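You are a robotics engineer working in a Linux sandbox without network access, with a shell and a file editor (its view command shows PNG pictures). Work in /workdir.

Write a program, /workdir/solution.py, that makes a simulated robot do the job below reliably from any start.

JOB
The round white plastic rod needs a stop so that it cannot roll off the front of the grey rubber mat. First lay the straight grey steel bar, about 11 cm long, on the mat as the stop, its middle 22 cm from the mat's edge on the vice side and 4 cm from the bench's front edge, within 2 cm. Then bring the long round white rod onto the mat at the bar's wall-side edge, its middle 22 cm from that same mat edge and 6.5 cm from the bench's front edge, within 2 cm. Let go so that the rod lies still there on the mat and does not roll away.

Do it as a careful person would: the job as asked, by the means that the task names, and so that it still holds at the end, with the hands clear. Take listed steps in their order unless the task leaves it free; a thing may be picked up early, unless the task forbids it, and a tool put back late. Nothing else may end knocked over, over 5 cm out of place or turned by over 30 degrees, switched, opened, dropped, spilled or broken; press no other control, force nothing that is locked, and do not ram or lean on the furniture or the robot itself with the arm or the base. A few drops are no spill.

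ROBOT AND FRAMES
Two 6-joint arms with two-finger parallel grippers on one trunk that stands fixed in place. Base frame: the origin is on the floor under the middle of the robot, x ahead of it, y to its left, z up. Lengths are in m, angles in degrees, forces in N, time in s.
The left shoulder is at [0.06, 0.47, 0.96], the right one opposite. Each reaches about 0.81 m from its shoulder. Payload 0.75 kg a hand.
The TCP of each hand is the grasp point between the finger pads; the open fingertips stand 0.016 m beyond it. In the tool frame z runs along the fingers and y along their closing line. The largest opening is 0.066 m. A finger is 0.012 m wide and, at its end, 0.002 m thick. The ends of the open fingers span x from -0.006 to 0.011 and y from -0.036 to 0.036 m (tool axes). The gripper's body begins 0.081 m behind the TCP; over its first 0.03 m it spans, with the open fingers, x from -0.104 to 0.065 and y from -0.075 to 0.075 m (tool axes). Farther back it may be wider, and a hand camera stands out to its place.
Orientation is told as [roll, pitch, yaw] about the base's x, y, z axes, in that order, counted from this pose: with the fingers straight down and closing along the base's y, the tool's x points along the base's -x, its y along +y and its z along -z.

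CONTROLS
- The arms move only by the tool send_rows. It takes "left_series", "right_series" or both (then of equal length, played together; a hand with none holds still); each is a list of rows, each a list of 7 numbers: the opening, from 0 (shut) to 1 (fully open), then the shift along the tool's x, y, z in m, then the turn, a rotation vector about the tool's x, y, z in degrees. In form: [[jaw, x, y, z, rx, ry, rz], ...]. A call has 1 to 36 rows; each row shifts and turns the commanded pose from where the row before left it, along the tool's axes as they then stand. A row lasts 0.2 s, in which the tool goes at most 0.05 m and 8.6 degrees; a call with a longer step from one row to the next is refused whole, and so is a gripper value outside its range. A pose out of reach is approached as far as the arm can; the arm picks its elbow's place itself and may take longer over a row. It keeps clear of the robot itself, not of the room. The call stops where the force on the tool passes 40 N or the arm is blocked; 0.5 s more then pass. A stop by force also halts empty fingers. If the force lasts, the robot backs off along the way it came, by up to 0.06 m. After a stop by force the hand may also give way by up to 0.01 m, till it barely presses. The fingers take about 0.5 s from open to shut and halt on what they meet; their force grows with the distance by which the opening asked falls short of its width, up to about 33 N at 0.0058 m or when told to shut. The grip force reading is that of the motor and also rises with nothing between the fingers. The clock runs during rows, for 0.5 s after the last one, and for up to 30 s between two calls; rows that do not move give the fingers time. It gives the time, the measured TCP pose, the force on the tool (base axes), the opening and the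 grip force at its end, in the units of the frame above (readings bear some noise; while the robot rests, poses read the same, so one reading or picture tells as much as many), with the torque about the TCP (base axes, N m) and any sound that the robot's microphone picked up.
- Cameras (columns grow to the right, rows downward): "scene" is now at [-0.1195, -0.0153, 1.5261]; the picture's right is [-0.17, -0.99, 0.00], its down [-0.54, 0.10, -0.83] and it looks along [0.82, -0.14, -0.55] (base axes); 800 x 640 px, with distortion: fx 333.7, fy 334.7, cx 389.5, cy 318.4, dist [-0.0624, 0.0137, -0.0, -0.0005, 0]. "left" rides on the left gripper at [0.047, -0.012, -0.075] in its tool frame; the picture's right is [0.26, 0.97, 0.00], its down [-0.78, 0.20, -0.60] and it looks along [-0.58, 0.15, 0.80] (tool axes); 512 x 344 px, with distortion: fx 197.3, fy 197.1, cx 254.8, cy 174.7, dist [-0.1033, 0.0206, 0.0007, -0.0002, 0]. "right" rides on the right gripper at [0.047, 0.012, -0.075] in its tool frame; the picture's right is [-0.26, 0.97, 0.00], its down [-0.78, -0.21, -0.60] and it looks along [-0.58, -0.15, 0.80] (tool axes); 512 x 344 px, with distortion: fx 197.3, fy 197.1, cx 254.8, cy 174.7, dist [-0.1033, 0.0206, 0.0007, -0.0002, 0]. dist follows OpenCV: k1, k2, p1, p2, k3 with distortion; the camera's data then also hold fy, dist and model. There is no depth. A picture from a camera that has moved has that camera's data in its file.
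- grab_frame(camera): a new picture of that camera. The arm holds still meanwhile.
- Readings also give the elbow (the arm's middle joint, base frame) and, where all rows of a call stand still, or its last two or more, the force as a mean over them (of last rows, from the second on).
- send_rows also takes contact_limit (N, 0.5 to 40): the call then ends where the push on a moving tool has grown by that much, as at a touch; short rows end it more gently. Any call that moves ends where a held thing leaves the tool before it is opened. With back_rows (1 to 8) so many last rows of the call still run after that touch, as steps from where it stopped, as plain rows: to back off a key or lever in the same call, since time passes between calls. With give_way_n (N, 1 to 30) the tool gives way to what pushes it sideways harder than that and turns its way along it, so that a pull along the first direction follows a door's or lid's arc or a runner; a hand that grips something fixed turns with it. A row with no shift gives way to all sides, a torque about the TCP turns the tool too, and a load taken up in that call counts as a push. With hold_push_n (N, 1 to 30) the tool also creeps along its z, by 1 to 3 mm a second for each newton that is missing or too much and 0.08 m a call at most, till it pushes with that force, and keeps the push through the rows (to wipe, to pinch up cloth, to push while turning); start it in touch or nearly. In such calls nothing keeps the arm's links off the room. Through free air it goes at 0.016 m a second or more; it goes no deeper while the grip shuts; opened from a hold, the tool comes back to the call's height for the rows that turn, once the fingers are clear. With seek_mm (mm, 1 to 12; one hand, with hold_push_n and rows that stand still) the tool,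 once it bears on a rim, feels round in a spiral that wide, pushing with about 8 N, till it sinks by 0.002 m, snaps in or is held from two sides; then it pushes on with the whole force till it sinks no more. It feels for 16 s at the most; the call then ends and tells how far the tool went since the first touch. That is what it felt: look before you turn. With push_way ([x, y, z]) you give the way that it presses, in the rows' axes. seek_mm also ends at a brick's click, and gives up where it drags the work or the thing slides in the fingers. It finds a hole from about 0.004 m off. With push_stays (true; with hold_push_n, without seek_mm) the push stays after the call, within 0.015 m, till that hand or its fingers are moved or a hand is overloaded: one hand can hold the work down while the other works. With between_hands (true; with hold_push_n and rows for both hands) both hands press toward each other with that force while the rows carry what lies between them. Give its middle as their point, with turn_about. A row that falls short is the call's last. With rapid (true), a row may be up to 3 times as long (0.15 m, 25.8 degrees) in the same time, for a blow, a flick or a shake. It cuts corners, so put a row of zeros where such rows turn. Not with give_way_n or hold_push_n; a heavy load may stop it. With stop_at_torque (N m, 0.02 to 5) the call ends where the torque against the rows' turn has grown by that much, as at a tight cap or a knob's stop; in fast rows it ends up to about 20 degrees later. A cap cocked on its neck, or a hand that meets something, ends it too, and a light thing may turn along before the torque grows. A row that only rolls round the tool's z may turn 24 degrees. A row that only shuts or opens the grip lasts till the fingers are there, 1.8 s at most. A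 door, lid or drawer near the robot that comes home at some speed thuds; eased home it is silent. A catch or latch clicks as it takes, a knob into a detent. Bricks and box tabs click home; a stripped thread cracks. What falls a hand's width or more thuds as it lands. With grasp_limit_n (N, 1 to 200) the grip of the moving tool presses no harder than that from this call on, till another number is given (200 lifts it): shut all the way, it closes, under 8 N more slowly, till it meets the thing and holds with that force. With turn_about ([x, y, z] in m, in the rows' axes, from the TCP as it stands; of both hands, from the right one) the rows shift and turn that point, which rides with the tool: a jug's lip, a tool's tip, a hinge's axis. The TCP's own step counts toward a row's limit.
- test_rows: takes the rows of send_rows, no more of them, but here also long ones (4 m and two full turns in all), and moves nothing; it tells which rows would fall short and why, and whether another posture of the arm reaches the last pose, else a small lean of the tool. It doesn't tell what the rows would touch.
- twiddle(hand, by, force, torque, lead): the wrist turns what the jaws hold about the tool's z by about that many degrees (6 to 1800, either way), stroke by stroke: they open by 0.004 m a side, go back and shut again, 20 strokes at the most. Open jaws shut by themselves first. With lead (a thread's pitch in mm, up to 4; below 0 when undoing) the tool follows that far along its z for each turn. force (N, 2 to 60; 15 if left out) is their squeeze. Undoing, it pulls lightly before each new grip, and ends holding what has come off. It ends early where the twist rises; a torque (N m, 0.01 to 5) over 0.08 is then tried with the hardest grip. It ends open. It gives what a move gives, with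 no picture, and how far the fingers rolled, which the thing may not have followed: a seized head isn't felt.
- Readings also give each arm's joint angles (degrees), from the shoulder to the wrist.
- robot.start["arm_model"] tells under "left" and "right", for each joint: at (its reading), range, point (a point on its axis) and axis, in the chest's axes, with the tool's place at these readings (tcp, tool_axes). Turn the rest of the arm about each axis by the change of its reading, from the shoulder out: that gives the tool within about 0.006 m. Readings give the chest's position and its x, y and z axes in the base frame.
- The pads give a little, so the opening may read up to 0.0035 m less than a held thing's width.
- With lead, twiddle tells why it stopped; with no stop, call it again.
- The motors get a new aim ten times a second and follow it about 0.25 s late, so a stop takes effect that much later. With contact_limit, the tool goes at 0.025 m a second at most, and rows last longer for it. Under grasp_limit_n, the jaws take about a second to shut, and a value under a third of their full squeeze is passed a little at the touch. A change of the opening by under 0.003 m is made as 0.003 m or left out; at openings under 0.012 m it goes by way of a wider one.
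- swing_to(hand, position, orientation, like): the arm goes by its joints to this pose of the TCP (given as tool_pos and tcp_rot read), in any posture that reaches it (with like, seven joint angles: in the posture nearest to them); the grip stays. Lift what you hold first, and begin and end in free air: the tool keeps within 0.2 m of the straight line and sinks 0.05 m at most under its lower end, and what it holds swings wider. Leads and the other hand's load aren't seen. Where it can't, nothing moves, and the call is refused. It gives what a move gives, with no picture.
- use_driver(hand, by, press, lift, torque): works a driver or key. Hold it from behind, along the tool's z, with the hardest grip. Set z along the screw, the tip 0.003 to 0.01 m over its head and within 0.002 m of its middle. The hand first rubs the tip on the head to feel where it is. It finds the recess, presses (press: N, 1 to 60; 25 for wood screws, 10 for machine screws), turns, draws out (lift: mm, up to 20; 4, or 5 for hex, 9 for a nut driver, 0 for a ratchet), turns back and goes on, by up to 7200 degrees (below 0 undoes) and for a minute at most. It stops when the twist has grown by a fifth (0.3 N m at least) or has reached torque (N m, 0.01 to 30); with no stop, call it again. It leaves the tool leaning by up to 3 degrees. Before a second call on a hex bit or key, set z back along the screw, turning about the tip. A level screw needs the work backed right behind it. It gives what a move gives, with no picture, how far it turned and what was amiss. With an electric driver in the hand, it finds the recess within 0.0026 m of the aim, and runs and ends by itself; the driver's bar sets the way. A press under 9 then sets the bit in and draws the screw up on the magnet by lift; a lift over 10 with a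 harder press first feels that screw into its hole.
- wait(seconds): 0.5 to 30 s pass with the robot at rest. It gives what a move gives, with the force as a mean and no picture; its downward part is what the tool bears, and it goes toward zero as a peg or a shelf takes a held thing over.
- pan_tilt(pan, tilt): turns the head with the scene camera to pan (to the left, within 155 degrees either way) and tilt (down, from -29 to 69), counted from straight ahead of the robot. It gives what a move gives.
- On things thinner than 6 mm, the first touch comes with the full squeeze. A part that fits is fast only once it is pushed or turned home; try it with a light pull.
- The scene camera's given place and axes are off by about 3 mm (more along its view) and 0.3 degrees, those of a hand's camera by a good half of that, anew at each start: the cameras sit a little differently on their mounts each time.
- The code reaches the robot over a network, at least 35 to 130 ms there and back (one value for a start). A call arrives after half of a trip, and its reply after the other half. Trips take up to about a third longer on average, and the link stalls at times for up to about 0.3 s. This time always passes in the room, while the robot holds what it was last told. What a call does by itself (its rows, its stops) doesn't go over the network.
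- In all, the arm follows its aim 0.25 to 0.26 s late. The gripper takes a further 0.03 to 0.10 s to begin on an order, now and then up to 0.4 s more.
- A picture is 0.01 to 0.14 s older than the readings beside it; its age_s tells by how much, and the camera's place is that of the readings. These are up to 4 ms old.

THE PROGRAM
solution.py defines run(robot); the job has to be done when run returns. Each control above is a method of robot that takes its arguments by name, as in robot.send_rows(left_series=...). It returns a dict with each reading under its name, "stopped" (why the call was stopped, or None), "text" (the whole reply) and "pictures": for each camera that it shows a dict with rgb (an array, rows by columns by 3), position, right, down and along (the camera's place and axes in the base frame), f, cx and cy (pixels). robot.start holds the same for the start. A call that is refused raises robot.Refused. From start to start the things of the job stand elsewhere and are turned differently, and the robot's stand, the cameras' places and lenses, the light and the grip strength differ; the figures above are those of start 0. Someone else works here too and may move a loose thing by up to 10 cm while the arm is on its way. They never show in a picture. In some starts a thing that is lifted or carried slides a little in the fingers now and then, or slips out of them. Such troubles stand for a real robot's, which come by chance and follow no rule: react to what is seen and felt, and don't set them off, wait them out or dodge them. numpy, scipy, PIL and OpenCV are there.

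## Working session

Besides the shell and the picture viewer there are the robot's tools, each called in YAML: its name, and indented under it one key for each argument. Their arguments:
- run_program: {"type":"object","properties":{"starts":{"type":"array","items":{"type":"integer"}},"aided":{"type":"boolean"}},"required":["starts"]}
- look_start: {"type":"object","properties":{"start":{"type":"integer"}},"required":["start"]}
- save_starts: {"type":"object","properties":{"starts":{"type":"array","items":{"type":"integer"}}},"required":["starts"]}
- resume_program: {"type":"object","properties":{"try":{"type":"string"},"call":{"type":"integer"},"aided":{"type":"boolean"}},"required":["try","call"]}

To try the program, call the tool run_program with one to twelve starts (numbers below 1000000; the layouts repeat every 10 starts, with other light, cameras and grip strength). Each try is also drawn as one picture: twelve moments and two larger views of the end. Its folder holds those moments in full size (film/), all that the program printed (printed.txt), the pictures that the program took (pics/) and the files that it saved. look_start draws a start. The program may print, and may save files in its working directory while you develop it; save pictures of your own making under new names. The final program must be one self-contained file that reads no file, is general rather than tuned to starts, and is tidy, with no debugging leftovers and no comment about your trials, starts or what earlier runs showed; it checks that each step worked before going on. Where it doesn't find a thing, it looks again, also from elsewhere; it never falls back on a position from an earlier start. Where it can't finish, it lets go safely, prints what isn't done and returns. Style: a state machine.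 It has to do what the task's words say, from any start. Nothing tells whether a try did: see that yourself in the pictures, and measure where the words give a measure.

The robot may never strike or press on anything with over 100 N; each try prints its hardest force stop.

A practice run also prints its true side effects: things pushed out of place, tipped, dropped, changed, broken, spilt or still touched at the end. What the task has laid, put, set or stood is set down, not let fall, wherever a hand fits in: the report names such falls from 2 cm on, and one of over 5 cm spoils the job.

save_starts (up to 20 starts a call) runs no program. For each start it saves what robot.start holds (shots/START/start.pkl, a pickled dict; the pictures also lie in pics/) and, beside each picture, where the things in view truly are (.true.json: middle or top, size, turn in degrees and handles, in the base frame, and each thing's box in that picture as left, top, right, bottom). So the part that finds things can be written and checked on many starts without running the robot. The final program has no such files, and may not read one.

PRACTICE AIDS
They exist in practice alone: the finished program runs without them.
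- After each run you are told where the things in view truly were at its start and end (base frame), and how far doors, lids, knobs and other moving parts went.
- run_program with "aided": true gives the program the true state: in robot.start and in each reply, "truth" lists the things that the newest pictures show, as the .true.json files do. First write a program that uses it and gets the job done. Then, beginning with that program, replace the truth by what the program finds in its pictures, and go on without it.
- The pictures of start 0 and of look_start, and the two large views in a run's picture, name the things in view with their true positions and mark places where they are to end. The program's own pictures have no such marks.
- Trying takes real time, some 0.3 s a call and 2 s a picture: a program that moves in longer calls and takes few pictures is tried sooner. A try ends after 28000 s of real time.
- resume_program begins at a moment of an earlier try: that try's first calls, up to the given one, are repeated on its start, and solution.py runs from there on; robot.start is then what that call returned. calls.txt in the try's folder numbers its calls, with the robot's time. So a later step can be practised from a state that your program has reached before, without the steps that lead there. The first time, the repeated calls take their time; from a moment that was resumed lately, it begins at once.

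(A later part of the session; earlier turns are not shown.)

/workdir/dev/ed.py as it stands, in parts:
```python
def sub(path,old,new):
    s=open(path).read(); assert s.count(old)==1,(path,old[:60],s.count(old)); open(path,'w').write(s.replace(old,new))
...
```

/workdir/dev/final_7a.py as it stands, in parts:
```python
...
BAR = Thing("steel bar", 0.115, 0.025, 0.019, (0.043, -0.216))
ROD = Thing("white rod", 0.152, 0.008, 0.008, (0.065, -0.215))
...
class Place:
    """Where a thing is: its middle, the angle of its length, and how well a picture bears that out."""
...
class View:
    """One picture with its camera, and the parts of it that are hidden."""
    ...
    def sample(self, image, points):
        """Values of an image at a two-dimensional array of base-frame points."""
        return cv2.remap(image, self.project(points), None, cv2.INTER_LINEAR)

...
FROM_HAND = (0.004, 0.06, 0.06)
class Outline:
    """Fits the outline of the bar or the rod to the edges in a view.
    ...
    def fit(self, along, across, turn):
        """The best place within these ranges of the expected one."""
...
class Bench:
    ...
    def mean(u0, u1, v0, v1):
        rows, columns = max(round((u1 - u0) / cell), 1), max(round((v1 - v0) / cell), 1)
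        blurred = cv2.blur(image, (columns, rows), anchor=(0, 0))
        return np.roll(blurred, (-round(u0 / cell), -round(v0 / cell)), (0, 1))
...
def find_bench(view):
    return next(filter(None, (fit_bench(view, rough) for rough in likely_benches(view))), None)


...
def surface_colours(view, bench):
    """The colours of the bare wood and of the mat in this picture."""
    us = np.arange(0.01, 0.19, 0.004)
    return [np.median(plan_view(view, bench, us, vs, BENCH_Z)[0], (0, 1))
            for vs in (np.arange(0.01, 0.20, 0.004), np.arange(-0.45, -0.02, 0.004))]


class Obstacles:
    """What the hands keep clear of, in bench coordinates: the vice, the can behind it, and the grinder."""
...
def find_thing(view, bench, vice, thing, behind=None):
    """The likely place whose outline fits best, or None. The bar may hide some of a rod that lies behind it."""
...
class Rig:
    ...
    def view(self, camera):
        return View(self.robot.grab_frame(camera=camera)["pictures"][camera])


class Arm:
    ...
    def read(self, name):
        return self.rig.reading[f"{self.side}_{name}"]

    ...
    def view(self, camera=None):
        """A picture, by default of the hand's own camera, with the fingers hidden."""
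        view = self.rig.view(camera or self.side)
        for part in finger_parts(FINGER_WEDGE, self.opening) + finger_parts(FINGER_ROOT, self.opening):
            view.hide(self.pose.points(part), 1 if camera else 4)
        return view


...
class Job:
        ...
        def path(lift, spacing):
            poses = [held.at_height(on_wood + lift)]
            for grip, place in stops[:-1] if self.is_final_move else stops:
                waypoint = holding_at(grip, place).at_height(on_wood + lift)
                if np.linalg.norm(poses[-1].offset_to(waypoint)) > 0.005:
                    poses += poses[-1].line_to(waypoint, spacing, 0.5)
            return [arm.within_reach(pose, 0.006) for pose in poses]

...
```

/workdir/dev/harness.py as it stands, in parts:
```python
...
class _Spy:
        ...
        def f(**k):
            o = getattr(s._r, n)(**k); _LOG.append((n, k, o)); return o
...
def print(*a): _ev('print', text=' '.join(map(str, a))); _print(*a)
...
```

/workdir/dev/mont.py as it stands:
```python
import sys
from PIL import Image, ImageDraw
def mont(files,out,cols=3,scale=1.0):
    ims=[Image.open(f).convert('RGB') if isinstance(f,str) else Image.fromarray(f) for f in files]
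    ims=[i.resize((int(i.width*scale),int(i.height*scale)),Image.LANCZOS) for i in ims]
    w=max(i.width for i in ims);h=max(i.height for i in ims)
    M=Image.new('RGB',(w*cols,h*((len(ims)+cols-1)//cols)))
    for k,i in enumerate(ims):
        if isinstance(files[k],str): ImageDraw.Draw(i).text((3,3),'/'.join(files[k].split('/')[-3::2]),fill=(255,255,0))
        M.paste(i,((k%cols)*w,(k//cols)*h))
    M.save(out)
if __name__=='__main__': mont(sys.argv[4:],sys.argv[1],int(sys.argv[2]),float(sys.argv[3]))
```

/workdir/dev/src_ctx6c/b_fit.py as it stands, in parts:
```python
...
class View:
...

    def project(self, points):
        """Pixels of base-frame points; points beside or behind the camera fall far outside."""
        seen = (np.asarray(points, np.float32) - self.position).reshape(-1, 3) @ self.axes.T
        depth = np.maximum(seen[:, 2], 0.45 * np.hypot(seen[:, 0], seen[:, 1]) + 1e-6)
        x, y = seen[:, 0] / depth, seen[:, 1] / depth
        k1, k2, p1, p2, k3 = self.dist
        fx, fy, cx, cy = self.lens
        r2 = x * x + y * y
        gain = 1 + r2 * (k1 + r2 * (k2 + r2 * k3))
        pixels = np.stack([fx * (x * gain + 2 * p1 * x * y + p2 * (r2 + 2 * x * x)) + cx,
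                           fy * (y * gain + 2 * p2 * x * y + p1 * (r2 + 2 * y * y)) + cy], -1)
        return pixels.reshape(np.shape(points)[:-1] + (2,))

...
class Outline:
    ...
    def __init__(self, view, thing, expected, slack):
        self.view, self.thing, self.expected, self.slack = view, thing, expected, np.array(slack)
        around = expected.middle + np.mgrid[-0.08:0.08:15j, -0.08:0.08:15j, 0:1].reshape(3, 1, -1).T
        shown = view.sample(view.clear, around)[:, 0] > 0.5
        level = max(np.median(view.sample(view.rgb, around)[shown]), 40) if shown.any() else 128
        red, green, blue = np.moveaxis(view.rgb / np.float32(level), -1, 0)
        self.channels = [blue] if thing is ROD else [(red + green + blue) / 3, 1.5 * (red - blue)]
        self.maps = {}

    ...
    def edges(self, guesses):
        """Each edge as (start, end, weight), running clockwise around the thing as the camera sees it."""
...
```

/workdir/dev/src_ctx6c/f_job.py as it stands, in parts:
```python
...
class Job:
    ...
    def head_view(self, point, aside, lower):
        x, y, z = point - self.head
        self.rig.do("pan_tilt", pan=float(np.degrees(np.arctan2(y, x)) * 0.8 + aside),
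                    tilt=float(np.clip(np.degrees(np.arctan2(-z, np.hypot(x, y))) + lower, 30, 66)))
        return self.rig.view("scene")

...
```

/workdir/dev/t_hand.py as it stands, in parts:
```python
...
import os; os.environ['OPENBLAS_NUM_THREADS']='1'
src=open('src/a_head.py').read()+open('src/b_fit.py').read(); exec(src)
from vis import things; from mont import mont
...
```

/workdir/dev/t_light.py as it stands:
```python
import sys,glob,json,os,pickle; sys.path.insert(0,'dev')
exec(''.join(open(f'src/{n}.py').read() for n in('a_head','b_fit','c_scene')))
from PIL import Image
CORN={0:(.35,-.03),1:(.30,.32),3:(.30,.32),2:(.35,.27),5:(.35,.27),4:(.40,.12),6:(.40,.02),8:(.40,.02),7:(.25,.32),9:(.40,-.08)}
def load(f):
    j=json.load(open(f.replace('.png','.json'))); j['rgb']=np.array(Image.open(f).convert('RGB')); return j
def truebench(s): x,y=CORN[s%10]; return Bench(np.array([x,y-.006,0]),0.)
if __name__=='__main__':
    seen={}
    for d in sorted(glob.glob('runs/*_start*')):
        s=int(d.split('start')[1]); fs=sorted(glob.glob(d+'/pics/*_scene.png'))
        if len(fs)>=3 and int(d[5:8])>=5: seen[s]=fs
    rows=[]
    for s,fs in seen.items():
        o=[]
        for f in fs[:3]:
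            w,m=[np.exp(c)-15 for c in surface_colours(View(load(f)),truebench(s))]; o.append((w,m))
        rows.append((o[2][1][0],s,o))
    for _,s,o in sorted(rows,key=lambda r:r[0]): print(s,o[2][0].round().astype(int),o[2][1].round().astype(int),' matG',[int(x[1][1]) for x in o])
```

run_program:
  starts: [80,84]

```text
start 80: the program ran to its end; ended at 366 s after 230 calls; force stops 0; side effects: none; picture: runs/026_start80/film.png
truly, at the start (base frame, m): tarnished steel bar middle [0.451, 0.075, 0.889], turned -90.0 degrees; rubber bench mat top [0.425, -0.31, 0.888], turned -90.0 degrees; long white rod middle [0.376, 0.1, 0.884], turned -90.0 degrees; throttle safety catch middle [0.493, -0.187, 0.948], turned to -0.0 degrees (shut 0.0, open 65.0); aluminium workpiece middle [0.33, 0.285, 1.023], turned -90.0 degrees; air hose coupler middle [0.48, -0.247, 0.908], turned -12.0 degrees; coupler locking sleeve middle [0.484, -0.226, 0.908], slid to -0.0 (shut 0.0, open 0.005); vice jaw middle [0.318, 0.288, 0.955], slid to -0.0004 (shut -0.036, open 0.07); throttle lever middle [0.501, -0.149, 0.942], turned to -0.0 degrees (shut 0.0, open 10.0); vice handle middle [0.224, 0.288, 0.933], turned to -39.4 degrees (shut 0.0, open 360.0); air die grinder middle [0.502, -0.144, 0.912], turned -12.0 degrees; fine buffing disc middle [0.535, 0.007, 0.909], turned -12.0 degrees; grinder spindle middle [0.531, -0.014, 0.909], turned to 0.0 degrees (shut 0.0, open 360.0); vice tommy bar middle [0.222, 0.33, 0.882], slid to -0.0 (shut 0.0, open 0.132); rubber bench mat middle [0.58, -0.395, 0.884], turned -91.0 degrees; lamp power switch middle [0.329, -0.15, 0.767], turned to 14.0 degrees (shut -14.0, open 14.0)
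truly, at the end (base frame, m): tarnished steel bar middle [0.389, -0.249, 0.897], turned -92.0 degrees; rubber bench mat top [0.425, -0.31, 0.888], turned -90.0 degrees; long white rod middle [0.407, -0.252, 0.892], turned -90.0 degrees; aluminium workpiece middle [0.33, 0.285, 1.023], turned -90.0 degrees; vice jaw middle [0.318, 0.288, 0.955], slid to -0.0004 (shut -0.036, open 0.07); vice handle middle [0.224, 0.288, 0.933], turned to -39.4 degrees (shut 0.0, open 360.0); vice tommy bar middle [0.222, 0.33, 0.882], slid to -0.0 (shut 0.0, open 0.132); air hose coupler middle [0.48, -0.247, 0.908], turned -12.0 degrees; coupler locking sleeve middle [0.484, -0.226, 0.908], slid to -0.0 (shut 0.0, open 0.005); rubber bench mat middle [0.58, -0.395, 0.884], turned -91.0 degrees; throttle safety catch middle [0.493, -0.187, 0.948], turned to -0.0 degrees (shut 0.0, open 65.0); chalk jar lid middle [0.643, 0.321, 0.933], turned -90.0 degrees; throttle lever middle [0.501, -0.149, 0.942], turned to -0.0 degrees (shut 0.0, open 10.0)
truly, parts that move: throttle safety catch turns from 0 (shut) to 65 (open) degrees: -0 at the start, -0 to -0 on the way, -0 at the end; coupler locking sleeve slides from 0 (shut) to 5 (open) mm: -0 at the start, -0 to -0 on the way, -0 at the end; vice jaw slides from -36 (shut) to 70 (open) mm: -0.4 at the start, -0.4 to -0.4 on the way, -0.4 at the end; throttle lever turns from 0 (shut) to 10 (open) degrees: -0 at the start, -0 to -0 on the way, -0 at the end; vice handle turns from 0 (shut) to 360 (open) degrees: -39.4 at the start, -39.4 to -39.4 on the way, -39.4 at the end; grinder spindle turns from 0 (shut) to 360 (open) degrees: 0 at the start, 0 to 0 on the way, 0 at the end; vice tommy bar slides from 0 (shut) to 132 (open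) mm: -0 at the start, -0 to -0 on the way, -0 at the end; lamp power switch turns from -14 (shut) to 14 (open) degrees: 14 at the start, 14 to 14 on the way, 14 at the end
APPROACH: the hand's camera does not find the steel bar where it was
APPROACH: the white rod is no longer where it was
APPROACH: the white rod is no longer where it was
APPROACH: the white rod is no longer where it was
Done: the bar lies on the mat as the stop, and the rod lies still at its wall side.

start 84: the program ran to its end; ended at 320 s after 208 calls; force stops 0; side effects: none; picture: runs/026_start84/film.png
truly, at the start (base frame, m): tarnished steel bar middle [0.526, 0.238, 0.889], turned -90.0 degrees; rubber bench mat top [0.475, -0.16, 0.888], turned -90.0 degrees; long white rod middle [0.433, 0.232, 0.884], turned -90.0 degrees; throttle safety catch middle [0.543, -0.037, 0.948], turned to -0.0 degrees (shut 0.0, open 65.0); air hose coupler middle [0.53, -0.097, 0.908], turned -12.0 degrees; coupler locking sleeve middle [0.534, -0.076, 0.908], slid to -0.0 (shut 0.0, open 0.005); throttle lever middle [0.551, 0.001, 0.942], turned to -0.0 degrees (shut 0.0, open 10.0); lamp power switch middle [0.379, 0.0, 0.767], turned to 14.0 degrees (shut -14.0, open 14.0); air die grinder middle [0.552, 0.006, 0.912], turned -12.0 degrees; aluminium workpiece middle [0.38, 0.435, 1.023], turned -90.0 degrees; vice tommy bar middle [0.272, 0.48, 0.882], slid to -0.0 (shut 0.0, open 0.132); vice handle middle [0.274, 0.438, 0.933], turned to -39.4 degrees (shut 0.0, open 360.0); vice jaw middle [0.369, 0.437, 0.955], slid to -0.0004 (shut -0.036, open 0.07); grinder spindle middle [0.581, 0.136, 0.909], turned to 0.0 degrees (shut 0.0, open 360.0); fine buffing disc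 middle [0.585, 0.157, 0.909], turned -12.0 degrees; rubber bench mat middle [0.63, -0.245, 0.884], turned -91.0 degrees
truly, at the end (base frame, m): tarnished steel bar middle [0.443, -0.105, 0.897], turned -93.0 degrees; rubber bench mat top [0.475, -0.16, 0.888], turned -90.0 degrees; long white rod middle [0.467, -0.106, 0.892], turned -94.0 degrees; aluminium workpiece middle [0.38, 0.435, 1.023], turned -90.0 degrees; vice jaw middle [0.369, 0.437, 0.955], slid to -0.0004 (shut -0.036, open 0.07); vice handle middle [0.274, 0.438, 0.933], turned to -39.4 degrees (shut 0.0, open 360.0); vice tommy bar middle [0.272, 0.48, 0.882], slid to -0.0 (shut 0.0, open 0.132); rag can lid middle [0.7, 0.339, 1.064], turned -90.0 degrees
truly, parts that move: throttle safety catch turns from 0 (shut) to 65 (open) degrees: -0 at the start, -0 to -0 on the way, -0 at the end; coupler locking sleeve slides from 0 (shut) to 5 (open) mm: -0 at the start, -0 to -0 on the way, -0 at the end; throttle lever turns from 0 (shut) to 10 (open) degrees: -0 at the start, -0 to -0 on the way, -0 at the end; lamp power switch turns from -14 (shut) to 14 (open) degrees: 14 at the start, 14 to 14 on the way, 14 at the end; vice tommy bar slides from 0 (shut) to 132 (open) mm: -0 at the start, -0 to -0 on the way, -0 at the end; vice handle turns from 0 (shut) to 360 (open) degrees: -39.4 at the start, -39.4 to -39.4 on the way, -39.4 at the end; vice jaw slides from -36 (shut) to 70 (open) mm: -0.4 at the start, -0.4 to -0.4 on the way, -0.4 at the end; grinder spindle turns from 0 (shut) to 360 (open) degrees: 0 at the start, 0 to 0 on the way, 0 at the end
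Done: the bar lies on the mat as the stop, and the rod lies still at its wall side.
```

```bash
cd /workdir && python dev/rep.py runs/026_start80 | cut -c1-170; python dev/rep.py runs/026_start80 140 | tail -1
```

```text
9   survey [  6.9 -11.0] | bar [102.7 112.0] -90.2 s1.32 | rod [ 29.0 138.1] -90.1 s1.62
9   >> steel bar left off 0.00 lean 18 tilt 0 0 to [0.07 0.07]
12   fit bar 0.60 [ 10.7   5.3  -0.4  -4.0  -2.2  -0.2] at [104.4 111.8] -90.6 
15   fit bar 0.60 [ -6.0   2.8  -0.6  -5.9  -2.7  -0.5] at [101.5 105.8] -91.2 
18   fit bar 0.61 [  0.2  -0.3  -0.0  -4.9  -3.1  -0.2] at [101.8 106.0] -91.2 
52   survey [  7.0 -10.0] | bar [ 72.7  66.0] -90.7 s1.32 | rod [ 28.9 137.0] -89.9 s1.62
52   >> steel bar right off 0.00 lean 26 tilt 6 0 to [ 0.043 -0.216]
55   fit bar 0.29 [ -9.7 -13.4   0.4   7.8   2.7  -0.7] at [ 66.4  65.8] -90.3 
55   >> APPROACH: the hand's camera does not find the steel bar where it was
60   survey [  7.0 -10.0] | bar [ 72.6  66.0] -90.7 s1.32 | rod [ 28.9 137.2] -90.1 s1.63
60   >> steel bar right off 0.00 lean 26 tilt 6 0 to [ 0.043 -0.216]
63   fit bar 0.38 [-10.2 -13.5   0.5   7.4   2.4  -0.2] at [ 66.2  66.4] -90.2 
66   fit bar 0.56 [ -1.6   6.7  -1.3   3.7   1.3   1.9] at [ 73.0  67.9] -91.6 
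68   fit bar 0.60 [ -0.0  -0.7   0.1   4.2   0.9   0.0] at [ 72.2  68.0] -91.4 
99   survey [  6.9 -11.0] | bar [ 40.6 -224.4] -87.2 s1.20 | rod [ 29.0 138.2] -90.1 s1.58
99   >> steel bar right off 0.00 lean 0 tilt 0 0 to [ 0.043 -0.216]
102   fit bar 0.84 [-18.4 -15.4  -1.9   2.5   2.9  -0.2] at [ 31.3 -217.8] -89.2 
105   fit bar 0.84 [  5.0   1.5  -0.9  -1.5   1.8  -0.3] at [ 32.9 -222.8] -90.1 
107   fit bar 0.84 [  0.2   0.1  -0.2  -0.2   1.7  -0.5] at [ 33.0 -223.1] -90.3 
137   survey [  6.9 -11.0] | bar [ 40.6 -215.9] -90.0 s1.20 | rod [ 29.0 138.2] -90.1 s1.60
137   >> white rod right off 0.04 lean 24 tilt 3 3 to [ 0.065 -0.215]
140   fit rod 0.51 [-49.0 -16.8   0.5  -0.4  -3.1   0.0] at [ 19.2 176.2] -89.6 
140   >> APPROACH: the white rod is no longer where it was
145   survey [  6.9 -11.0] | bar [ 40.6 -215.8] -90.0 s1.18 | rod [ 29.0 138.1] -90.1 s1.59
145   >> white rod right off 0.04 lean 24 tilt 3 3 to [ 0.065 -0.215]
148   fit rod 0.50 [-46.5 -17.0   0.6   0.1  -2.3  -0.0] at [ 19.0 173.7] -89.5 
148   >> APPROACH: the white rod is no longer where it was
153   survey [  6.9 -11.0] | bar [ 40.8 -216.3] -90.2 s1.18 | rod [ 29.0 138.2] -90.1 s1.59
153   >> white rod right off 0.04 lean 24 tilt 3 3 to [ 0.065 -0.215]
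156   fit rod 0.51 [-46.9 -17.2   0.6  -0.3  -2.3  -0.1] at [ 18.8 174.1] -89.5 
156   >> APPROACH: the white rod is no longer where it was
161   survey [  6.9 -11.0] | bar [ 40.7 -215.7] -89.9 s1.20 | rod [ 29.0 138.3] -90.1 s1.59
161   >> white rod right off 0.04 lean 24 tilt 3 3 to [ 0.065 -0.215]
164   fit rod 0.64 [-11.3 -17.0  -0.0   5.6   8.5   0.0] at [ 19.0 138.6] -90.2 
167   fit rod 0.60 [  4.3   7.1   0.3   5.5   7.8  -2.3] at [ 26.0 134.3] -89.9 
169   fit rod 0.54 [-36.6   0.7  -1.9   1.7  -2.2  -0.0] at [ 26.6 175.2] -91.8 
185   fit bar 0.79 [ 11.5   6.9  -1.6  -5.6  -0.4   1.3] at [ 42.9 -219.3] -91.5 
187   fit bar 0.81 [ -7.0  -0.8  -0.4  -5.6   0.4  -0.1] at [ 42.2 -212.3] -92.0 
204   fit bar 0.82 [-18.1 -18.0  -2.8   3.8   2.7  -0.4] at [ 29.7 -208.6] -92.7 
204   fit rod 0.79 [ -0.1  -0.4   2.7   5.0   4.5   0.1] at [ 58.8 -209.9] -90.0 
206   fit bar 0.84 [  5.0   2.1  -1.2   0.6   1.4  -0.4] at [ 31.5 -213.7] -93.9 
206   fit rod 0.80 [ -6.2  -0.6   2.1  -0.5   0.7   0.1] at [ 60.8 -209.6] -91.8 
221   fit bar 0.80 [ -0.0   0.5   0.0   0.8   2.0  -0.5] at [ 32.0 -213.7] -93.9 
221   fit rod 0.80 [ -4.6 -12.3   1.2   1.7   1.4   0.0] at [ 49.4 -210.3] -92.7 
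223   fit bar 0.76 [-17.0 -18.9  -3.2   1.6   1.9  -0.6] at [ 28.7 -209.8] -93.1 
223   fit rod 0.61 [  0.8 -12.0   2.3   3.5   5.5  -0.2] at [ 46.2 -211.5] -90.8 
225   fit bar 0.81 [ -0.6   0.1   0.2   1.8   1.6  -0.2] at [ 28.9 -209.2] -92.9 
225   fit rod 0.65 [  0.5 -12.1   2.0   4.6   4.2  -0.0] at [ 46.2 -210.5] -90.8 
230   survey [  7.0 -11.0] | bar [ 39.6 -217.0] -91.1 s1.11 | rod [ 57.0 -218.3] -91.1 s0.00
230   >> Done: the bar lies on the mat as the stop, and the rod lies still at its wall side.
calls 231 time 366.3
calls 231 time 366.3
```

View /workdir/pics/m.png

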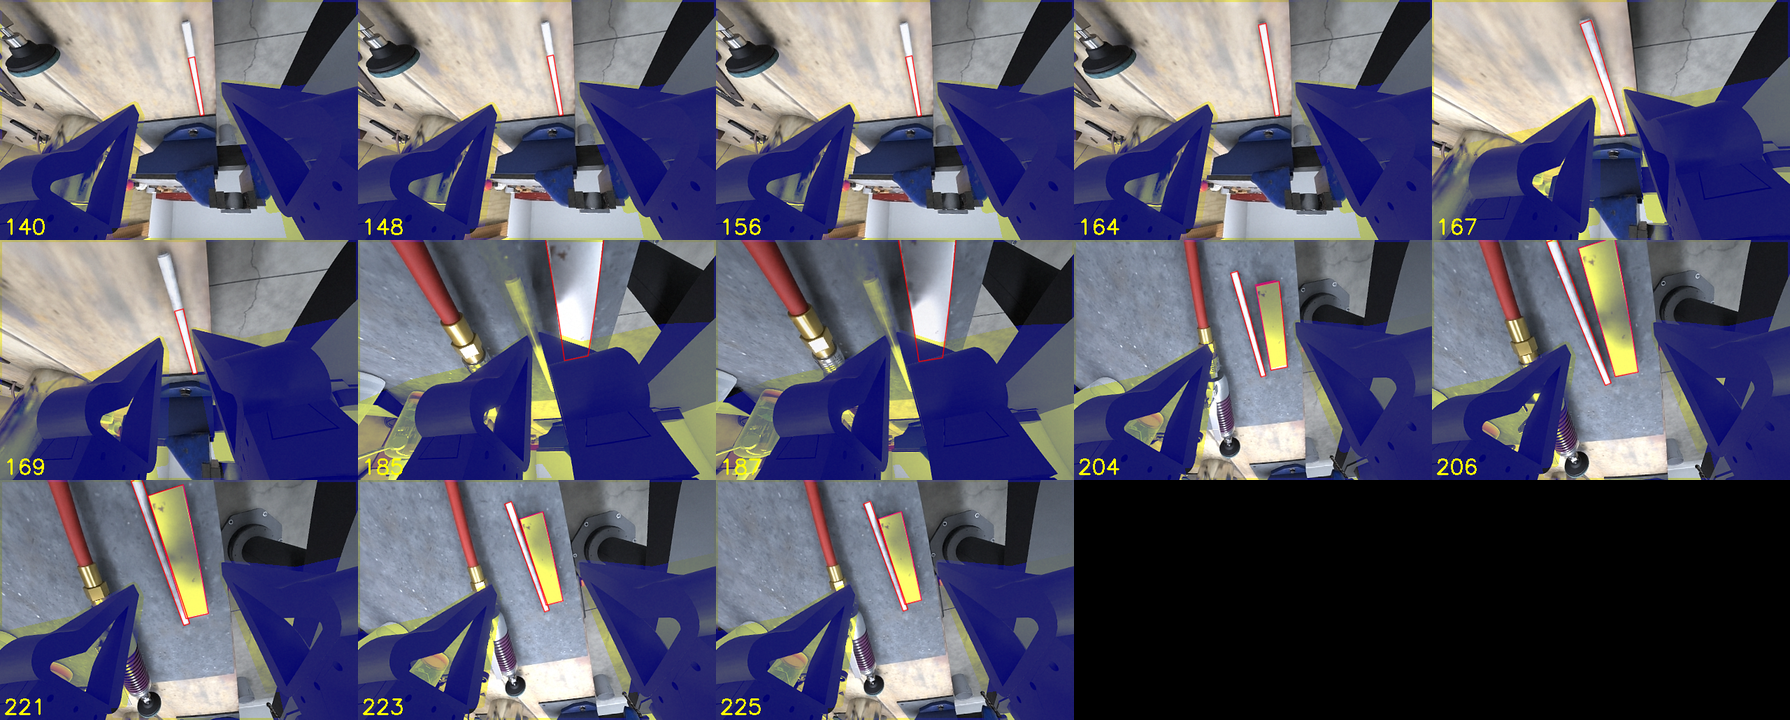

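```bash
cd /workdir && cat > dev/t_first.py <<'E'
import sys,pickle,glob,numpy as np
R={'steel bar':[],'white rod':[]}
for d in sorted(glob.glob('runs/*/ev.pkl')):
    if int(d[5:8])<13: continue
    E=pickle.load(open(d,'rb'))
    for k,e in enumerate(E):
        if e['kind']=='state' and e['name']=='approach':
            nx=next((i for i in range(k+1,len(E)) if E[i]['kind']=='state'),len(E))
            F=[x for x in E[k:nx] if x['kind']=='fit']
            if F: R[F[0]['thing']].append((d[5:-7],F[0]['i'],[round(f['place'][2],2) for f in F],(F[0]['guess']*[1e3,1e3,57.3,1e3,57.3,57.3]).round(0),E[nx]['name']))
for n,r in R.items():
    ok=[x for x in r if x[4]=='grasp']; g=np.array([x[3] for x in ok])
    print(n,len(r),len(ok)); print(np.percentile(g,[0,2,10,50,90,98,100],axis=0).round(0))
    print('scores first',np.percentile([x[2][0] for x in ok],[0,2,5,10,50]),'later',np.percentile([min(x[2][1:]) for x in ok],[0,2,5,10,50]))
    for x in r:
        if x[4]!='grasp': print('  ',*x[:4])
E
python dev/t_first.py; python - <<'E'
import sys,pickle; sys.path.insert(0,'/workdir/dev')
from mont import mont
L=pickle.load(open('/workdir/runs/026_start80/log.pkl','rb'))
mont([L[i][2]['pictures']['right']['rgb'] for i in (55,66,140)],'/workdir/pics/m.png',3,1.1)
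E
```

```text
steel bar 152 115
[[-18. -15.  -5.  -6.  -6.  -4.]
 [-14. -15.  -3.  -5.  -6.  -3.]
 [ -9.  -9.  -2.  -5.  -4.  -1.]
 [  0.   1.   1.  -2.  -2.   0.]
 [ 11.  13.   3.   3.   2.   4.]
 [ 16.  13.   5.   5.   4.   4.]
 [ 17.  30.   5.   7.   4.   4.]]
scores first [0.38  0.57  0.587 0.61  0.7  ] later [0.47   0.5528 0.56   0.6    0.67  ]
   013_start23 12 [0.68, -0.06] [11. -2. -2.  0.  0.  0.]
   013_start26 12 [0.73, 0.33] [-11.   6.  -3.   0.   0.  -0.]
   013_start27 12 [0.71, 0.24] [15. -0.  2. -3. -4. -0.]
   013_start28 12 [0.63, 0.07] [-4.  2.  4.  5.  1.  1.]
   013_start29 12 [0.75, 0.1] [-10.  -6.   1.   2.   1.  -2.]
   014_start30 12 [0.62, -0.08] [-3. -1. -1. -6. -2.  1.]
   014_start34 55 [0.8, 0.07] [ 7.  2. -2. -5. -5. -0.]
   014_start36 13 [0.7, 0.03] [-5. -3. -2. -2. -1. -0.]
   014_start39 12 [0.68, -0.07] [-10.  -0.   1.   3.  -1.  -1.]
   015_start39 11 [0.51, 0.53, 0.52] [-2.  4. -2.  1.  3.  0.]
   015_start39 39 [0.44, 0.51, 0.6] [ 5.  3.  1. -1. -2.  1.]
   015_start39 53 [0.53] [-56. -14.  11.  -2.  -4.  -0.]
   015_start39 61 [0.46, 0.56, 0.6] [ 5.  3.  2.  0. -1. -0.]
   015_start39 74 [0.45] [-60. -17.   5.  -2.  -5.  -1.]
   015_start39 82 [0.46, 0.46, 0.63] [ 5.  3.  2.  1. -1.  1.]
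   015_start39 95 [0.47, 0.54, 0.52] [-7.  3. -1.  0.  3.  1.]
   015_start39 124 [0.43, 0.59, 0.51] [-1.  4.  1.  1. -1.  2.]
   015_start39 151 [0.44, 0.57, 0.52] [-1.  3. -1.  0.  0.  0.]
   015_start39 180 [0.47, 0.53, 0.55] [-1.  4.  1.  1. -1.  0.]
   018_start44 171 [0.78] [17. 31. -2. -3. -3.  4.]
   018_start44 179 [0.78] [17. 31. -2. -4. -3.  4.]
   018_start44 187 [0.79] [17. 31. -2. -4. -3.  3.]
   018_start44 195 [0.78] [17. 31. -2. -4. -3.  4.]
   018_start44 203 [0.79] [17. 31. -2. -4. -3.  3.]
   018_start44 211 [0.79] [17. 31. -2. -3. -3.  4.]
   018_start44 219 [0.78] [17. 31. -2. -3. -3.  4.]
   018_start44 227 [0.79] [16. 31. -2. -4. -3.  4.]
   018_start44 235 [0.79] [17. 31. -2. -4. -3.  3.]
   018_start44 243 [0.78] [17. 31. -2. -3. -3.  4.]
   018_start44 251 [0.78] [17. 31. -2. -3. -3.  3.]
   018_start44 259 [0.79] [17. 31. -2. -3. -3.  3.]
   018_start45 12 [0.65, -0.2] [-16.   4.   2.   1.   0.   0.]
   018_start46 56 [0.76, 0.29] [ 2. -3. -1. -3.  1. -0.]
   019_start50 13 [0.67, 0.2] [11. -2. -1. -4. -3.  0.]
   019_start54 12 [0.76, -0.07] [-5. -4.  0. -2. -0. -0.]
   021_start69 13 [0.67, -0.12] [-13.  -4.   1.   3.  -2.  -1.]
   026_start80 55 [0.29] [-10. -13.   0.   8.   3.  -1.]
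white rod 58 55
[[-21. -17.  -3.  -4.  -4.   0.]
 [-20. -11.  -3.  -3.  -4.   0.]
 [-14.  -8.  -2.  -3.  -3.   0.]
 [ -2.   1.   0.  -1.   0.   0.]
 [ 11.   7.   3.   3.   5.   0.]
 [ 15.   8.   4.   5.   8.   0.]
 [ 17.   9.   5.   6.   9.   1.]]
scores first [0.57  0.64  0.661 0.67  0.74 ] later [0.54   0.6116 0.651  0.67   0.72  ]
   026_start80 140 [0.51] [-49. -17.   1.  -0.  -3.   0.]
   026_start80 148 [0.5] [-47. -17.   1.   0.  -2.  -0.]
   026_start80 156 [0.51] [-47. -17.   1.  -0.  -2.  -0.]
```

View /workdir/pics/m.png

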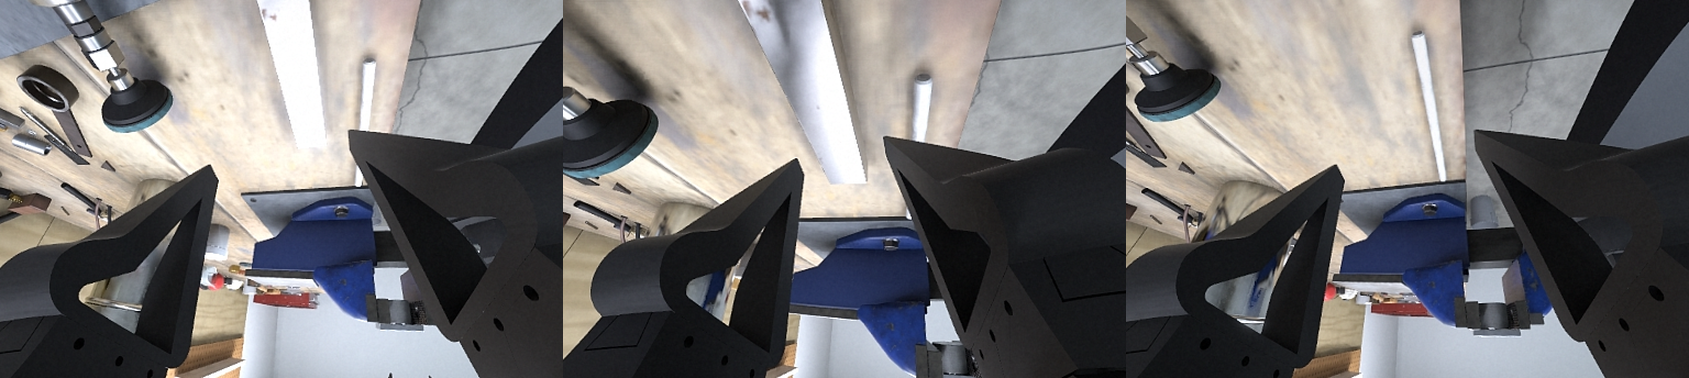

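```bash
cd /workdir && cat dev/ed.py; cat > dev/t_gain.py <<'E'
"""head survey under synthetic exposure; t_gain.py [target indices]"""
import sys,glob,json,os,pickle; sys.path.insert(0,'dev')
os.environ['OPENBLAS_NUM_THREADS']='1'
exec(open('dev/t_light.py').read().split("if __name__")[0])
from multiprocessing import Pool
cv2.setNumThreads(1)
TG=[None,(203,172,161),(228,192,172),(200,195,200),(165,190,215),(85,76,70),(70,84,98)]
seen={}
for d in sorted(glob.glob('runs/*_start*')):
    s=int(d.split('start')[1]); fs=sorted(glob.glob(d+'/pics/*_scene.png'))
    if len(fs)>=3 and 13<=int(d[5:8]) and int(d[5:8]) not in(23,24,25) and s not in seen and int(fs[2][-13:-10])<16: seen[s]=fs[1:3]
def mk(p):
    v=View(p)
    if hasattr(v,'restore_highlights'): v.restore_highlights()
    return v
def one(a):
    s,t=a; ps=[load(f) for f in seen[s]]
    if TG[t] is not None:
        m=np.exp(surface_colours(View(ps[1]),truebench(s))[1])-15
        for p in ps: p['rgb']=np.clip(p['rgb']*(np.array(TG[t])/m),0,255).round().astype(np.uint8)
    b0=find_bench(mk(ps[0])); v=mk(ps[1]); b=find_bench(v)
    if b is None: return dict(b0=b0 and b0.corner,b=None)
    o=Obstacles(v,b); bar=find_thing(v,b,o.vice,BAR); rod=find_thing(v,b,o.vice,ROD,behind=bar)
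    pl=lambda p:p and (p.middle,p.angle,p.score)
    return dict(b0=b0 and b0.corner,b=(b.corner,b.angle),vice=o.vice,gr=o.grinder,bar=pl(bar),rod=pl(rod))
if __name__=='__main__':
    ts=[int(a) for a in sys.argv[1:] if a.isdigit()]; S=sorted(seen)
    if 'half' in sys.argv: S=S[::2]+[88]*(88 not in S[::2])
    ref=pickle.load(open('dev/gain_ref.pkl','rb')) if os.path.exists('dev/gain_ref.pkl') else {}
    for t in ts:
        with Pool(2) as p: O=dict(zip(S,p.map(one,[(s,t) for s in S],1)))
        if t==0 and 'ref' in sys.argv: ref=O; pickle.dump(O,open('dev/gain_ref.pkl','wb'))
        bad={k:[] for k in('b0','b','vice','gr','bar','barwrong','rod','rodwrong')}; sc={'bar':[],'rod':[]}
        for s,o in O.items():
            r=ref.get(s,o); tb=truebench(s).corner
            if o['b0'] is None or np.linalg.norm(o['b0']-tb)>.02: bad['b0'].append(s)
            if o['b'] is None or np.linalg.norm(o['b'][0]-tb)>.012 or abs(o['b'][1])>.02: bad['b'].append(s); continue
            if abs(o['vice']-.222)>.01: bad['vice'].append((s,round(o['vice'],3)))
            if o['gr'] is None or np.linalg.norm(o['gr'][0]-(.15,-.09))>.02: bad['gr'].append(s)
            for k in('bar','rod'):
                if o[k] is None: bad[k].append(s); continue
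                sc[k].append(o[k][2])
                if r.get(k) and np.linalg.norm(o[k][0]-r[k][0])>.005: bad[k+'wrong'].append((s,((o[k][0]-r[k][0])[:2]*1e3).round()))
        print(TG[t],len(S),{k:v for k,v in bad.items() if v},{k:np.percentile(v,[0,10,50]).round(2) for k,v in sc.items() if v},flush=True)
E
time python dev/t_gain.py 0 ref; time python dev/t_gain.py 1 3 5 half
```

```text
def sub(path,old,new):
    s=open(path).read(); assert s.count(old)==1,(path,old[:60],s.count(old)); open(path,'w').write(s.replace(old,new))
def between(path,a,b,new):
    s=open(path).read(); i=s.index(a); j=s.index(b,i) if b else len(s); open(path,'w').write(s[:i]+new+s[j:])
None 45 {'b': [88]} {'bar': array([1.1 , 1.19, 1.37]), 'rod': array([1.45, 1.52, 1.7 ])}
(203, 172, 161) 23 {'b0': [23, 25, 27, 29, 33, 35, 37, 39, 45, 47, 49, 54, 80, 84, 86], 'b': [21, 25, 27, 29, 31, 35, 37, 39, 41, 45, 47, 49, 54, 58, 69, 84, 86, 88], 'vice': [(23, np.float64(0.232)), (33, np.float64(0.232))], 'rod': [23, 33, 43, 80, 82]} {'bar': array([1.17, 1.17, 1.21])}
(200, 195, 200) 23 {'b0': [23, 25, 29, 33, 37, 45, 47, 49, 54, 84], 'b': [29, 37, 45, 49, 54, 58, 84, 88], 'vice': [(21, np.float64(0.232)), (23, np.float64(0.232)), (25, np.float64(0.234)), (33, np.float64(0.232)), (39, np.float64(0.05)), (41, np.float64(0.232)), (47, np.float64(0.05)), (86, np.float64(0.174))], 'bar': [39, 47], 'rod': [21, 23, 25, 27, 31, 33, 35, 39, 41, 43, 47, 69, 80, 82, 86]} {'bar': array([1.09, 1.11, 1.2 ])}
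(85, 76, 70) 23 {'b0': [88], 'b': [88]} {'bar': array([1.22, 1.26, 1.43]), 'rod': array([1.39, 1.51, 1.69])}
real	1m46.726s
user	3m22.074s
sys	0m3.244s

real	1m50.379s
user	3m29.542s
sys	0m4.085s
```

```bash
cd /workdir && python - <<'E'
import sys; sys.path.insert(0,'dev')
from ed import sub
sub('src/b_fit.py','''    def project(self, points):''','''    def restore_highlights(self):
        """Wood that is too bright for the camera loses its red first, then its green. Each follows from the next.

        Most of the head's picture is grey, which tells the colour cast. What lacks even its blue is whiter still.
        """
        cast = np.median(self.rgb / (self.rgb.mean(-1, keepdims=True) + 1), (0, 1))
        red, green, blue = np.moveaxis(self.rgb, -1, 0)
        clipped = np.clip((self.rgb - 240) / 10, 0, 1)
        blue += 40 * clipped[..., 2]
        green += clipped[..., 1] * np.maximum(1.16 * blue * cast[1] / cast[2] - green, 0)
        red += clipped[..., 0] * np.maximum(1.10 * green * cast[0] / cast[1] - red, 0)
        return self

    def project(self, points):''')
sub('src/f_job.py','''        return self.rig.view("scene")''','''        return self.rig.view("scene").restore_highlights()''')
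sub('dev/t_gain.py','''TG=[None,(203,172,161),(228,192,172),(200,195,200),(165,190,215),(85,76,70),(70,84,98)]''','''TG=[None,(203,172,161),(215,184,170),(175,178,190),(150,175,198),(85,76,70),(70,84,98),(200,195,200)]''')
E
time python dev/t_gain.py 0; time python dev/t_gain.py 1 2 3 4 half
```

```text
None 45 {} {'bar': array([1.08, 1.19, 1.37]), 'rod': array([1.51, 1.61, 1.72])}
(203, 172, 161) 23 {} {'bar': array([1.08, 1.25, 1.41]), 'rod': array([1.43, 1.63, 1.71])}
(215, 184, 170) 23 {} {'bar': array([1.07, 1.25, 1.4 ]), 'rod': array([1.49, 1.6 , 1.69])}
(175, 178, 190) 23 {'b0': [88], 'b': [88], 'rod': [21, 23, 31, 33, 35, 39, 41, 49, 54, 80, 84, 86]} {'bar': array([1.11, 1.13, 1.35]), 'rod': array([1.32, 1.35, 1.47])}
(150, 175, 198) 23 {'b0': [88], 'b': [88], 'bar': [37], 'rod': [21, 23, 25, 29, 31, 33, 35, 37, 39, 41, 43, 45, 47, 49, 54, 58, 69, 80, 82, 84, 86]} {'bar': array([0.95, 1.11, 1.25]), 'rod': array([1.67, 1.67, 1.67])}
real	1m53.258s
user	3m37.617s
sys	0m3.762s

real	3m37.704s
user	6m59.291s
sys	0m4.843s
```

```bash
cd /workdir && cat > dev/mk_hand.py <<'E'
"""collects hand-camera fits of approaches into dev/hands.pkl"""
import sys,pickle,glob,numpy as np
out=[]; seen=set()
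for d in sorted(glob.glob('runs/*/ev.pkl')):
    if int(d[5:8])<13: continue
    E=pickle.load(open(d,'rb')); L=None; s=int(d.split('start')[1][:-7])
    for k,e in enumerate(E):
        if e['kind']=='state' and e['name']=='approach':
            nx=next((i for i in range(k+1,len(E)) if E[i]['kind']=='state'),len(E))
            F=[x for x in E[k:nx] if x['kind']=='fit']
            if not F: continue
            L=L or pickle.load(open(d.replace('ev.','log.'),'rb'))
            cam=L[F[0]['view']][1]['camera']; ok=E[nx]['name']=='grasp'
            moved=not ok and len(F)==2 and F[1]['place'][2]<.35
            key=(s,F[0]['thing'],cam,ok,moved)
            if key in seen or not(ok or moved or s==80): continue
            seen.add(key)
            for j,f in enumerate(F[:2]):
                out.append(dict(run=d[5:-7],i=f['i'],thing=f['thing'],first=j==0,gone=moved and j==1,ok=ok,pic=L[f['view']][2]['pictures'][cam],clear=f['clear'],expected=f['expected'],place=f['place']))
pickle.dump(out,open('dev/hands.pkl','wb')); print(len(out))
E
python dev/mk_hand.py; cat > dev/t_hgain.py <<'E'
import sys,pickle,os; sys.path.insert(0,'dev')
os.environ['OPENBLAS_NUM_THREADS']='1'
exec(''.join(open(f'src/{n}.py').read() for n in('a_head','b_fit')))
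from multiprocessing import Pool
cv2.setNumThreads(1)
H=pickle.load(open('dev/hands.pkl','rb'))
def view(h,gain=1):
    v=View(dict(h['pic'],rgb=np.clip(h['pic']['rgb']*gain,0,255).round())); v.clear=np.unpackbits(h['clear'])[:v.clear.size].reshape(v.clear.shape).astype(np.float32); return v
def colour(h):
    v=view(h); a=h['expected'][0]+np.mgrid[-0.08:0.08:15j,-0.08:0.08:15j,0:1].reshape(3,1,-1).T
    return np.median(v.sample(v.rgb,a)[v.sample(v.clear,a)[:,0]>.5],0)[0]
def one(a):
    k,t=a; h=H[k]; v=view(h,t/colour(h)[1] if t else 1); th=BAR if h['thing']==BAR.name else ROD
    rg=((0.05 if th is BAR else RA),0.03,0.15) if h['first'] else ((0.03 if th is BAR else RB),0.012,0.08)
    p=Outline(v,th,Place(*h['expected']),FROM_HAND).fit(*rg); d=p.middle-h['place'][0]
    return p.score,d@p.axis*1e3,d@p.across*1e3,np.degrees(p.angle-h['place'][1])
RA,RB=float(os.environ.get('RA',.05)),float(os.environ.get('RB',.03))
if __name__=='__main__':
    C=np.array([colour(h) for h in H]); print(np.percentile(C,[0,10,50,90,98,100],axis=0).round().T)
    wood=[k for k,h in enumerate(H) if C[k,0]/C[k,2]>1.08 or C[k,1]>190]
    for t in map(int,sys.argv[1:]):
        K=wood if t else list(range(len(H)))
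        with Pool(2) as p: O=np.array(p.map(one,[(k,t) for k in K],4))
        for n in (BAR.name,ROD.name):
            m=np.array([H[k]['thing']==n and not H[k]['gone'] for k in K]); o=O[m]
            print(t,n,m.sum(),'score',np.percentile(o[:,0],[0,2,10,50]).round(2),'<.3:',(o[:,0]<.3).sum(),'along',np.percentile(abs(o[:,1]),[90,98,100]).round(1),'across',np.percentile(abs(o[:,2]),[90,98,100]).round(1))
        print('  gone',np.sort([o[0] for k,o in zip(K,O) if H[k]['gone']]).round(2))
        print('  80',[(H[k]['i'],o.round(2).tolist()) for k,o in zip(K,O) if '026_start80' in H[k]['run'] and H[k]['i'] in(55,140,164,167)],flush=True)
E
time python dev/t_hgain.py 0 225
```

```text
250
[[103. 128. 173. 214. 236. 245.]
 [109. 131. 159. 196. 217. 228.]
 [101. 119. 144. 177. 194. 215.]]
0 steel bar 133 score [0.29 0.52 0.6  0.69] <.3: 1 along [0.  0.  0.1] across [0. 0. 0.]
0 white rod 103 score [0.51 0.6  0.67 0.74] <.3: 0 along [0.  0.1 9.8] across [0.  0.  0.2]
  gone [-0.35 -0.2  -0.16 -0.12 -0.09 -0.08 -0.07  0.01  0.02  0.03  0.1   0.2
  0.29  0.32]
  80 [(55, [0.29, 0.0, 0.0, 0.0]), (140, [0.51, 0.0, 0.0, 0.0]), (164, [0.64, 0.0, 0.0, 0.0]), (167, [0.6, 0.0, 0.0, 0.0])]
225 steel bar 103 score [0.28 0.38 0.56 0.63] <.3: 1 along [1.3 6.6 7.5] across [0.3 0.4 0.6]
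225 white rod 78 score [0.34 0.41 0.58 0.64] <.3: 0 along [ 1.7  9.8 25.8] across [0.3 0.5 0.8]
  gone [-0.49 -0.16 -0.15 -0.14 -0.11 -0.08 -0.03  0.02  0.03  0.05  0.16  0.3 ]
  80 [(55, [0.28, -0.01, -0.01, -0.02]), (140, [0.44, 5.09, -0.13, -0.13]), (164, [0.59, 0.42, 0.01, -0.0]), (167, [0.37, -25.77, 0.16, -1.38])]
real	0m41.180s
user	1m17.496s
sys	0m2.832s
```

```bash
cd /workdir && python - <<'E'
import sys; sys.path.insert(0,'dev')
from ed import sub
sub('src/b_fit.py','''        level = max(np.median(view.sample(view.rgb, around)[shown]), 40) if shown.any() else 128
''','''        level = np.median(view.sample(view.rgb, around)[shown]) if shown.any() else 128
        level = max(min(level, 2.5 * (view.rgb.max() - level)), 40)  # A bright surface leaves little room for edges.
''')
E
time RA=.025 RB=.02 python dev/t_hgain.py 0 225 238
```

```text
[[103. 128. 173. 214. 236. 245.]
 [109. 131. 159. 196. 217. 228.]
 [101. 119. 144. 177. 194. 215.]]
0 steel bar 133 score [0.47 0.59 0.64 0.71] <.3: 0 along [0.  1.3 6.7] across [0.  0.1 0.2]
0 white rod 103 score [0.64 0.67 0.7  0.74] <.3: 0 along [ 0.3 10.1 38.4] across [0.  0.2 0.3]
  gone [-0.35 -0.2  -0.16 -0.12 -0.09 -0.08 -0.07  0.01  0.02  0.03  0.1   0.2
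  0.29  0.32]
  80 [(55, [0.64, -1.68, 0.02, 0.03]), (140, [0.71, 38.44, -0.12, -0.51]), (164, [0.72, -0.01, -0.0, 0.01]), (167, [0.64, 1.44, -0.11, 0.27])]
225 steel bar 103 score [0.62 0.63 0.74 0.81] <.3: 0 along [ 4.7  8.  12.8] across [0.4 0.6 0.7]
225 white rod 78 score [0.54 0.68 0.75 0.81] <.3: 0 along [ 2.  10.2 40.1] across [0.3 0.6 0.8]
  gone [0.13 0.15 0.19 0.21 0.23 0.24 0.25 0.28 0.3  0.34 0.4  0.54]
  80 [(55, [0.63, -1.61, 0.03, -0.01]), (140, [0.63, 40.11, 0.7, -1.17]), (164, [0.78, 0.17, 0.04, -0.07]), (167, [0.74, 1.8, -0.25, 0.19])]
238 steel bar 103 score [0.55 0.58 0.77 0.86] <.3: 0 along [ 6.6 16.4 25.7] across [ 0.4  1.1 35.7]
238 white rod 78 score [0.57 0.66 0.79 0.84] <.3: 0 along [ 2.8 10.6 40.1] across [0.3 0.6 1.1]
  gone [0.27 0.3  0.34 0.35 0.35 0.36 0.4  0.43 0.44 0.45 0.55 0.67]
  80 [(55, [0.6, -2.41, 0.17, 0.24]), (140, [0.7, 40.13, 1.09, -1.51]), (164, [0.82, 0.2, 0.02, -0.08]), (167, [0.79, 1.86, -0.2, 0.17])]
real	0m57.017s
user	1m47.681s
sys	0m3.846s
```

```bash
cd /workdir && python - <<'E'
import sys; sys.path.insert(0,'dev')
from ed import sub
sub('src/b_fit.py','''        level = max(min(level, 2.5 * (view.rgb.max() - level)), 40)  # A bright surface leaves little room for edges.
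''','''        headroom = view.rgb.max() + 15 - level  # Against a bright surface, edges cannot be stronger than this.
        level = max(min(level, 3 * headroom), 40)
''')
E
time RA=.025 RB=.02 python dev/t_hgain.py 0 225 238
```

```text
[[103. 128. 173. 214. 236. 245.]
 [109. 131. 159. 196. 217. 228.]
 [101. 119. 144. 177. 194. 215.]]
0 steel bar 133 score [0.47 0.54 0.61 0.7 ] <.3: 0 along [0.  0.1 0.7] across [0.  0.  0.1]
0 white rod 103 score [0.52 0.64 0.67 0.74] <.3: 0 along [ 0.2 10.1 38.1] across [0.  0.2 0.5]
  gone [-0.35 -0.2  -0.16 -0.12 -0.09 -0.08 -0.07  0.01  0.02  0.03  0.1   0.2
  0.29  0.32]
  80 [(55, [0.49, -0.65, 0.01, -0.04]), (140, [0.64, 38.11, -0.12, -0.52]), (164, [0.64, -0.02, -0.02, 0.02]), (167, [0.52, -15.79, 0.5, -0.64])]
225 steel bar 103 score [0.48 0.51 0.64 0.71] <.3: 0 along [0.9 6.5 7. ] across [0.2 0.4 0.6]
225 white rod 78 score [0.44 0.54 0.65 0.71] <.3: 0 along [ 2.4 17.3 37.9] across [0.3 0.4 0.8]
  gone [-0.07 -0.02 -0.    0.03  0.03  0.03  0.05  0.09  0.13  0.17  0.28  0.42]
  80 [(55, [0.48, -0.74, -0.02, -0.09]), (140, [0.68, 37.94, -0.05, -0.62]), (164, [0.68, 0.32, -0.01, -0.01]), (167, [0.48, -25.42, 0.09, -1.42])]
238 steel bar 103 score [0.38 0.45 0.67 0.76] <.3: 0 along [ 4.2  7.8 10. ] across [0.3 0.5 0.6]
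238 white rod 78 score [0.46 0.53 0.69 0.74] <.3: 0 along [ 2.1 10.2 40.3] across [0.4 0.5 0.8]
  gone [0.03 0.07 0.11 0.13 0.13 0.16 0.2  0.23 0.24 0.24 0.4  0.49]
  80 [(55, [0.41, -1.99, 0.15, 0.2]), (140, [0.58, 40.33, 0.53, -1.03]), (164, [0.72, 0.46, -0.01, -0.0]), (167, [0.66, 1.99, -0.36, 0.24])]
real	0m55.167s
user	1m43.632s
sys	0m3.638s
```

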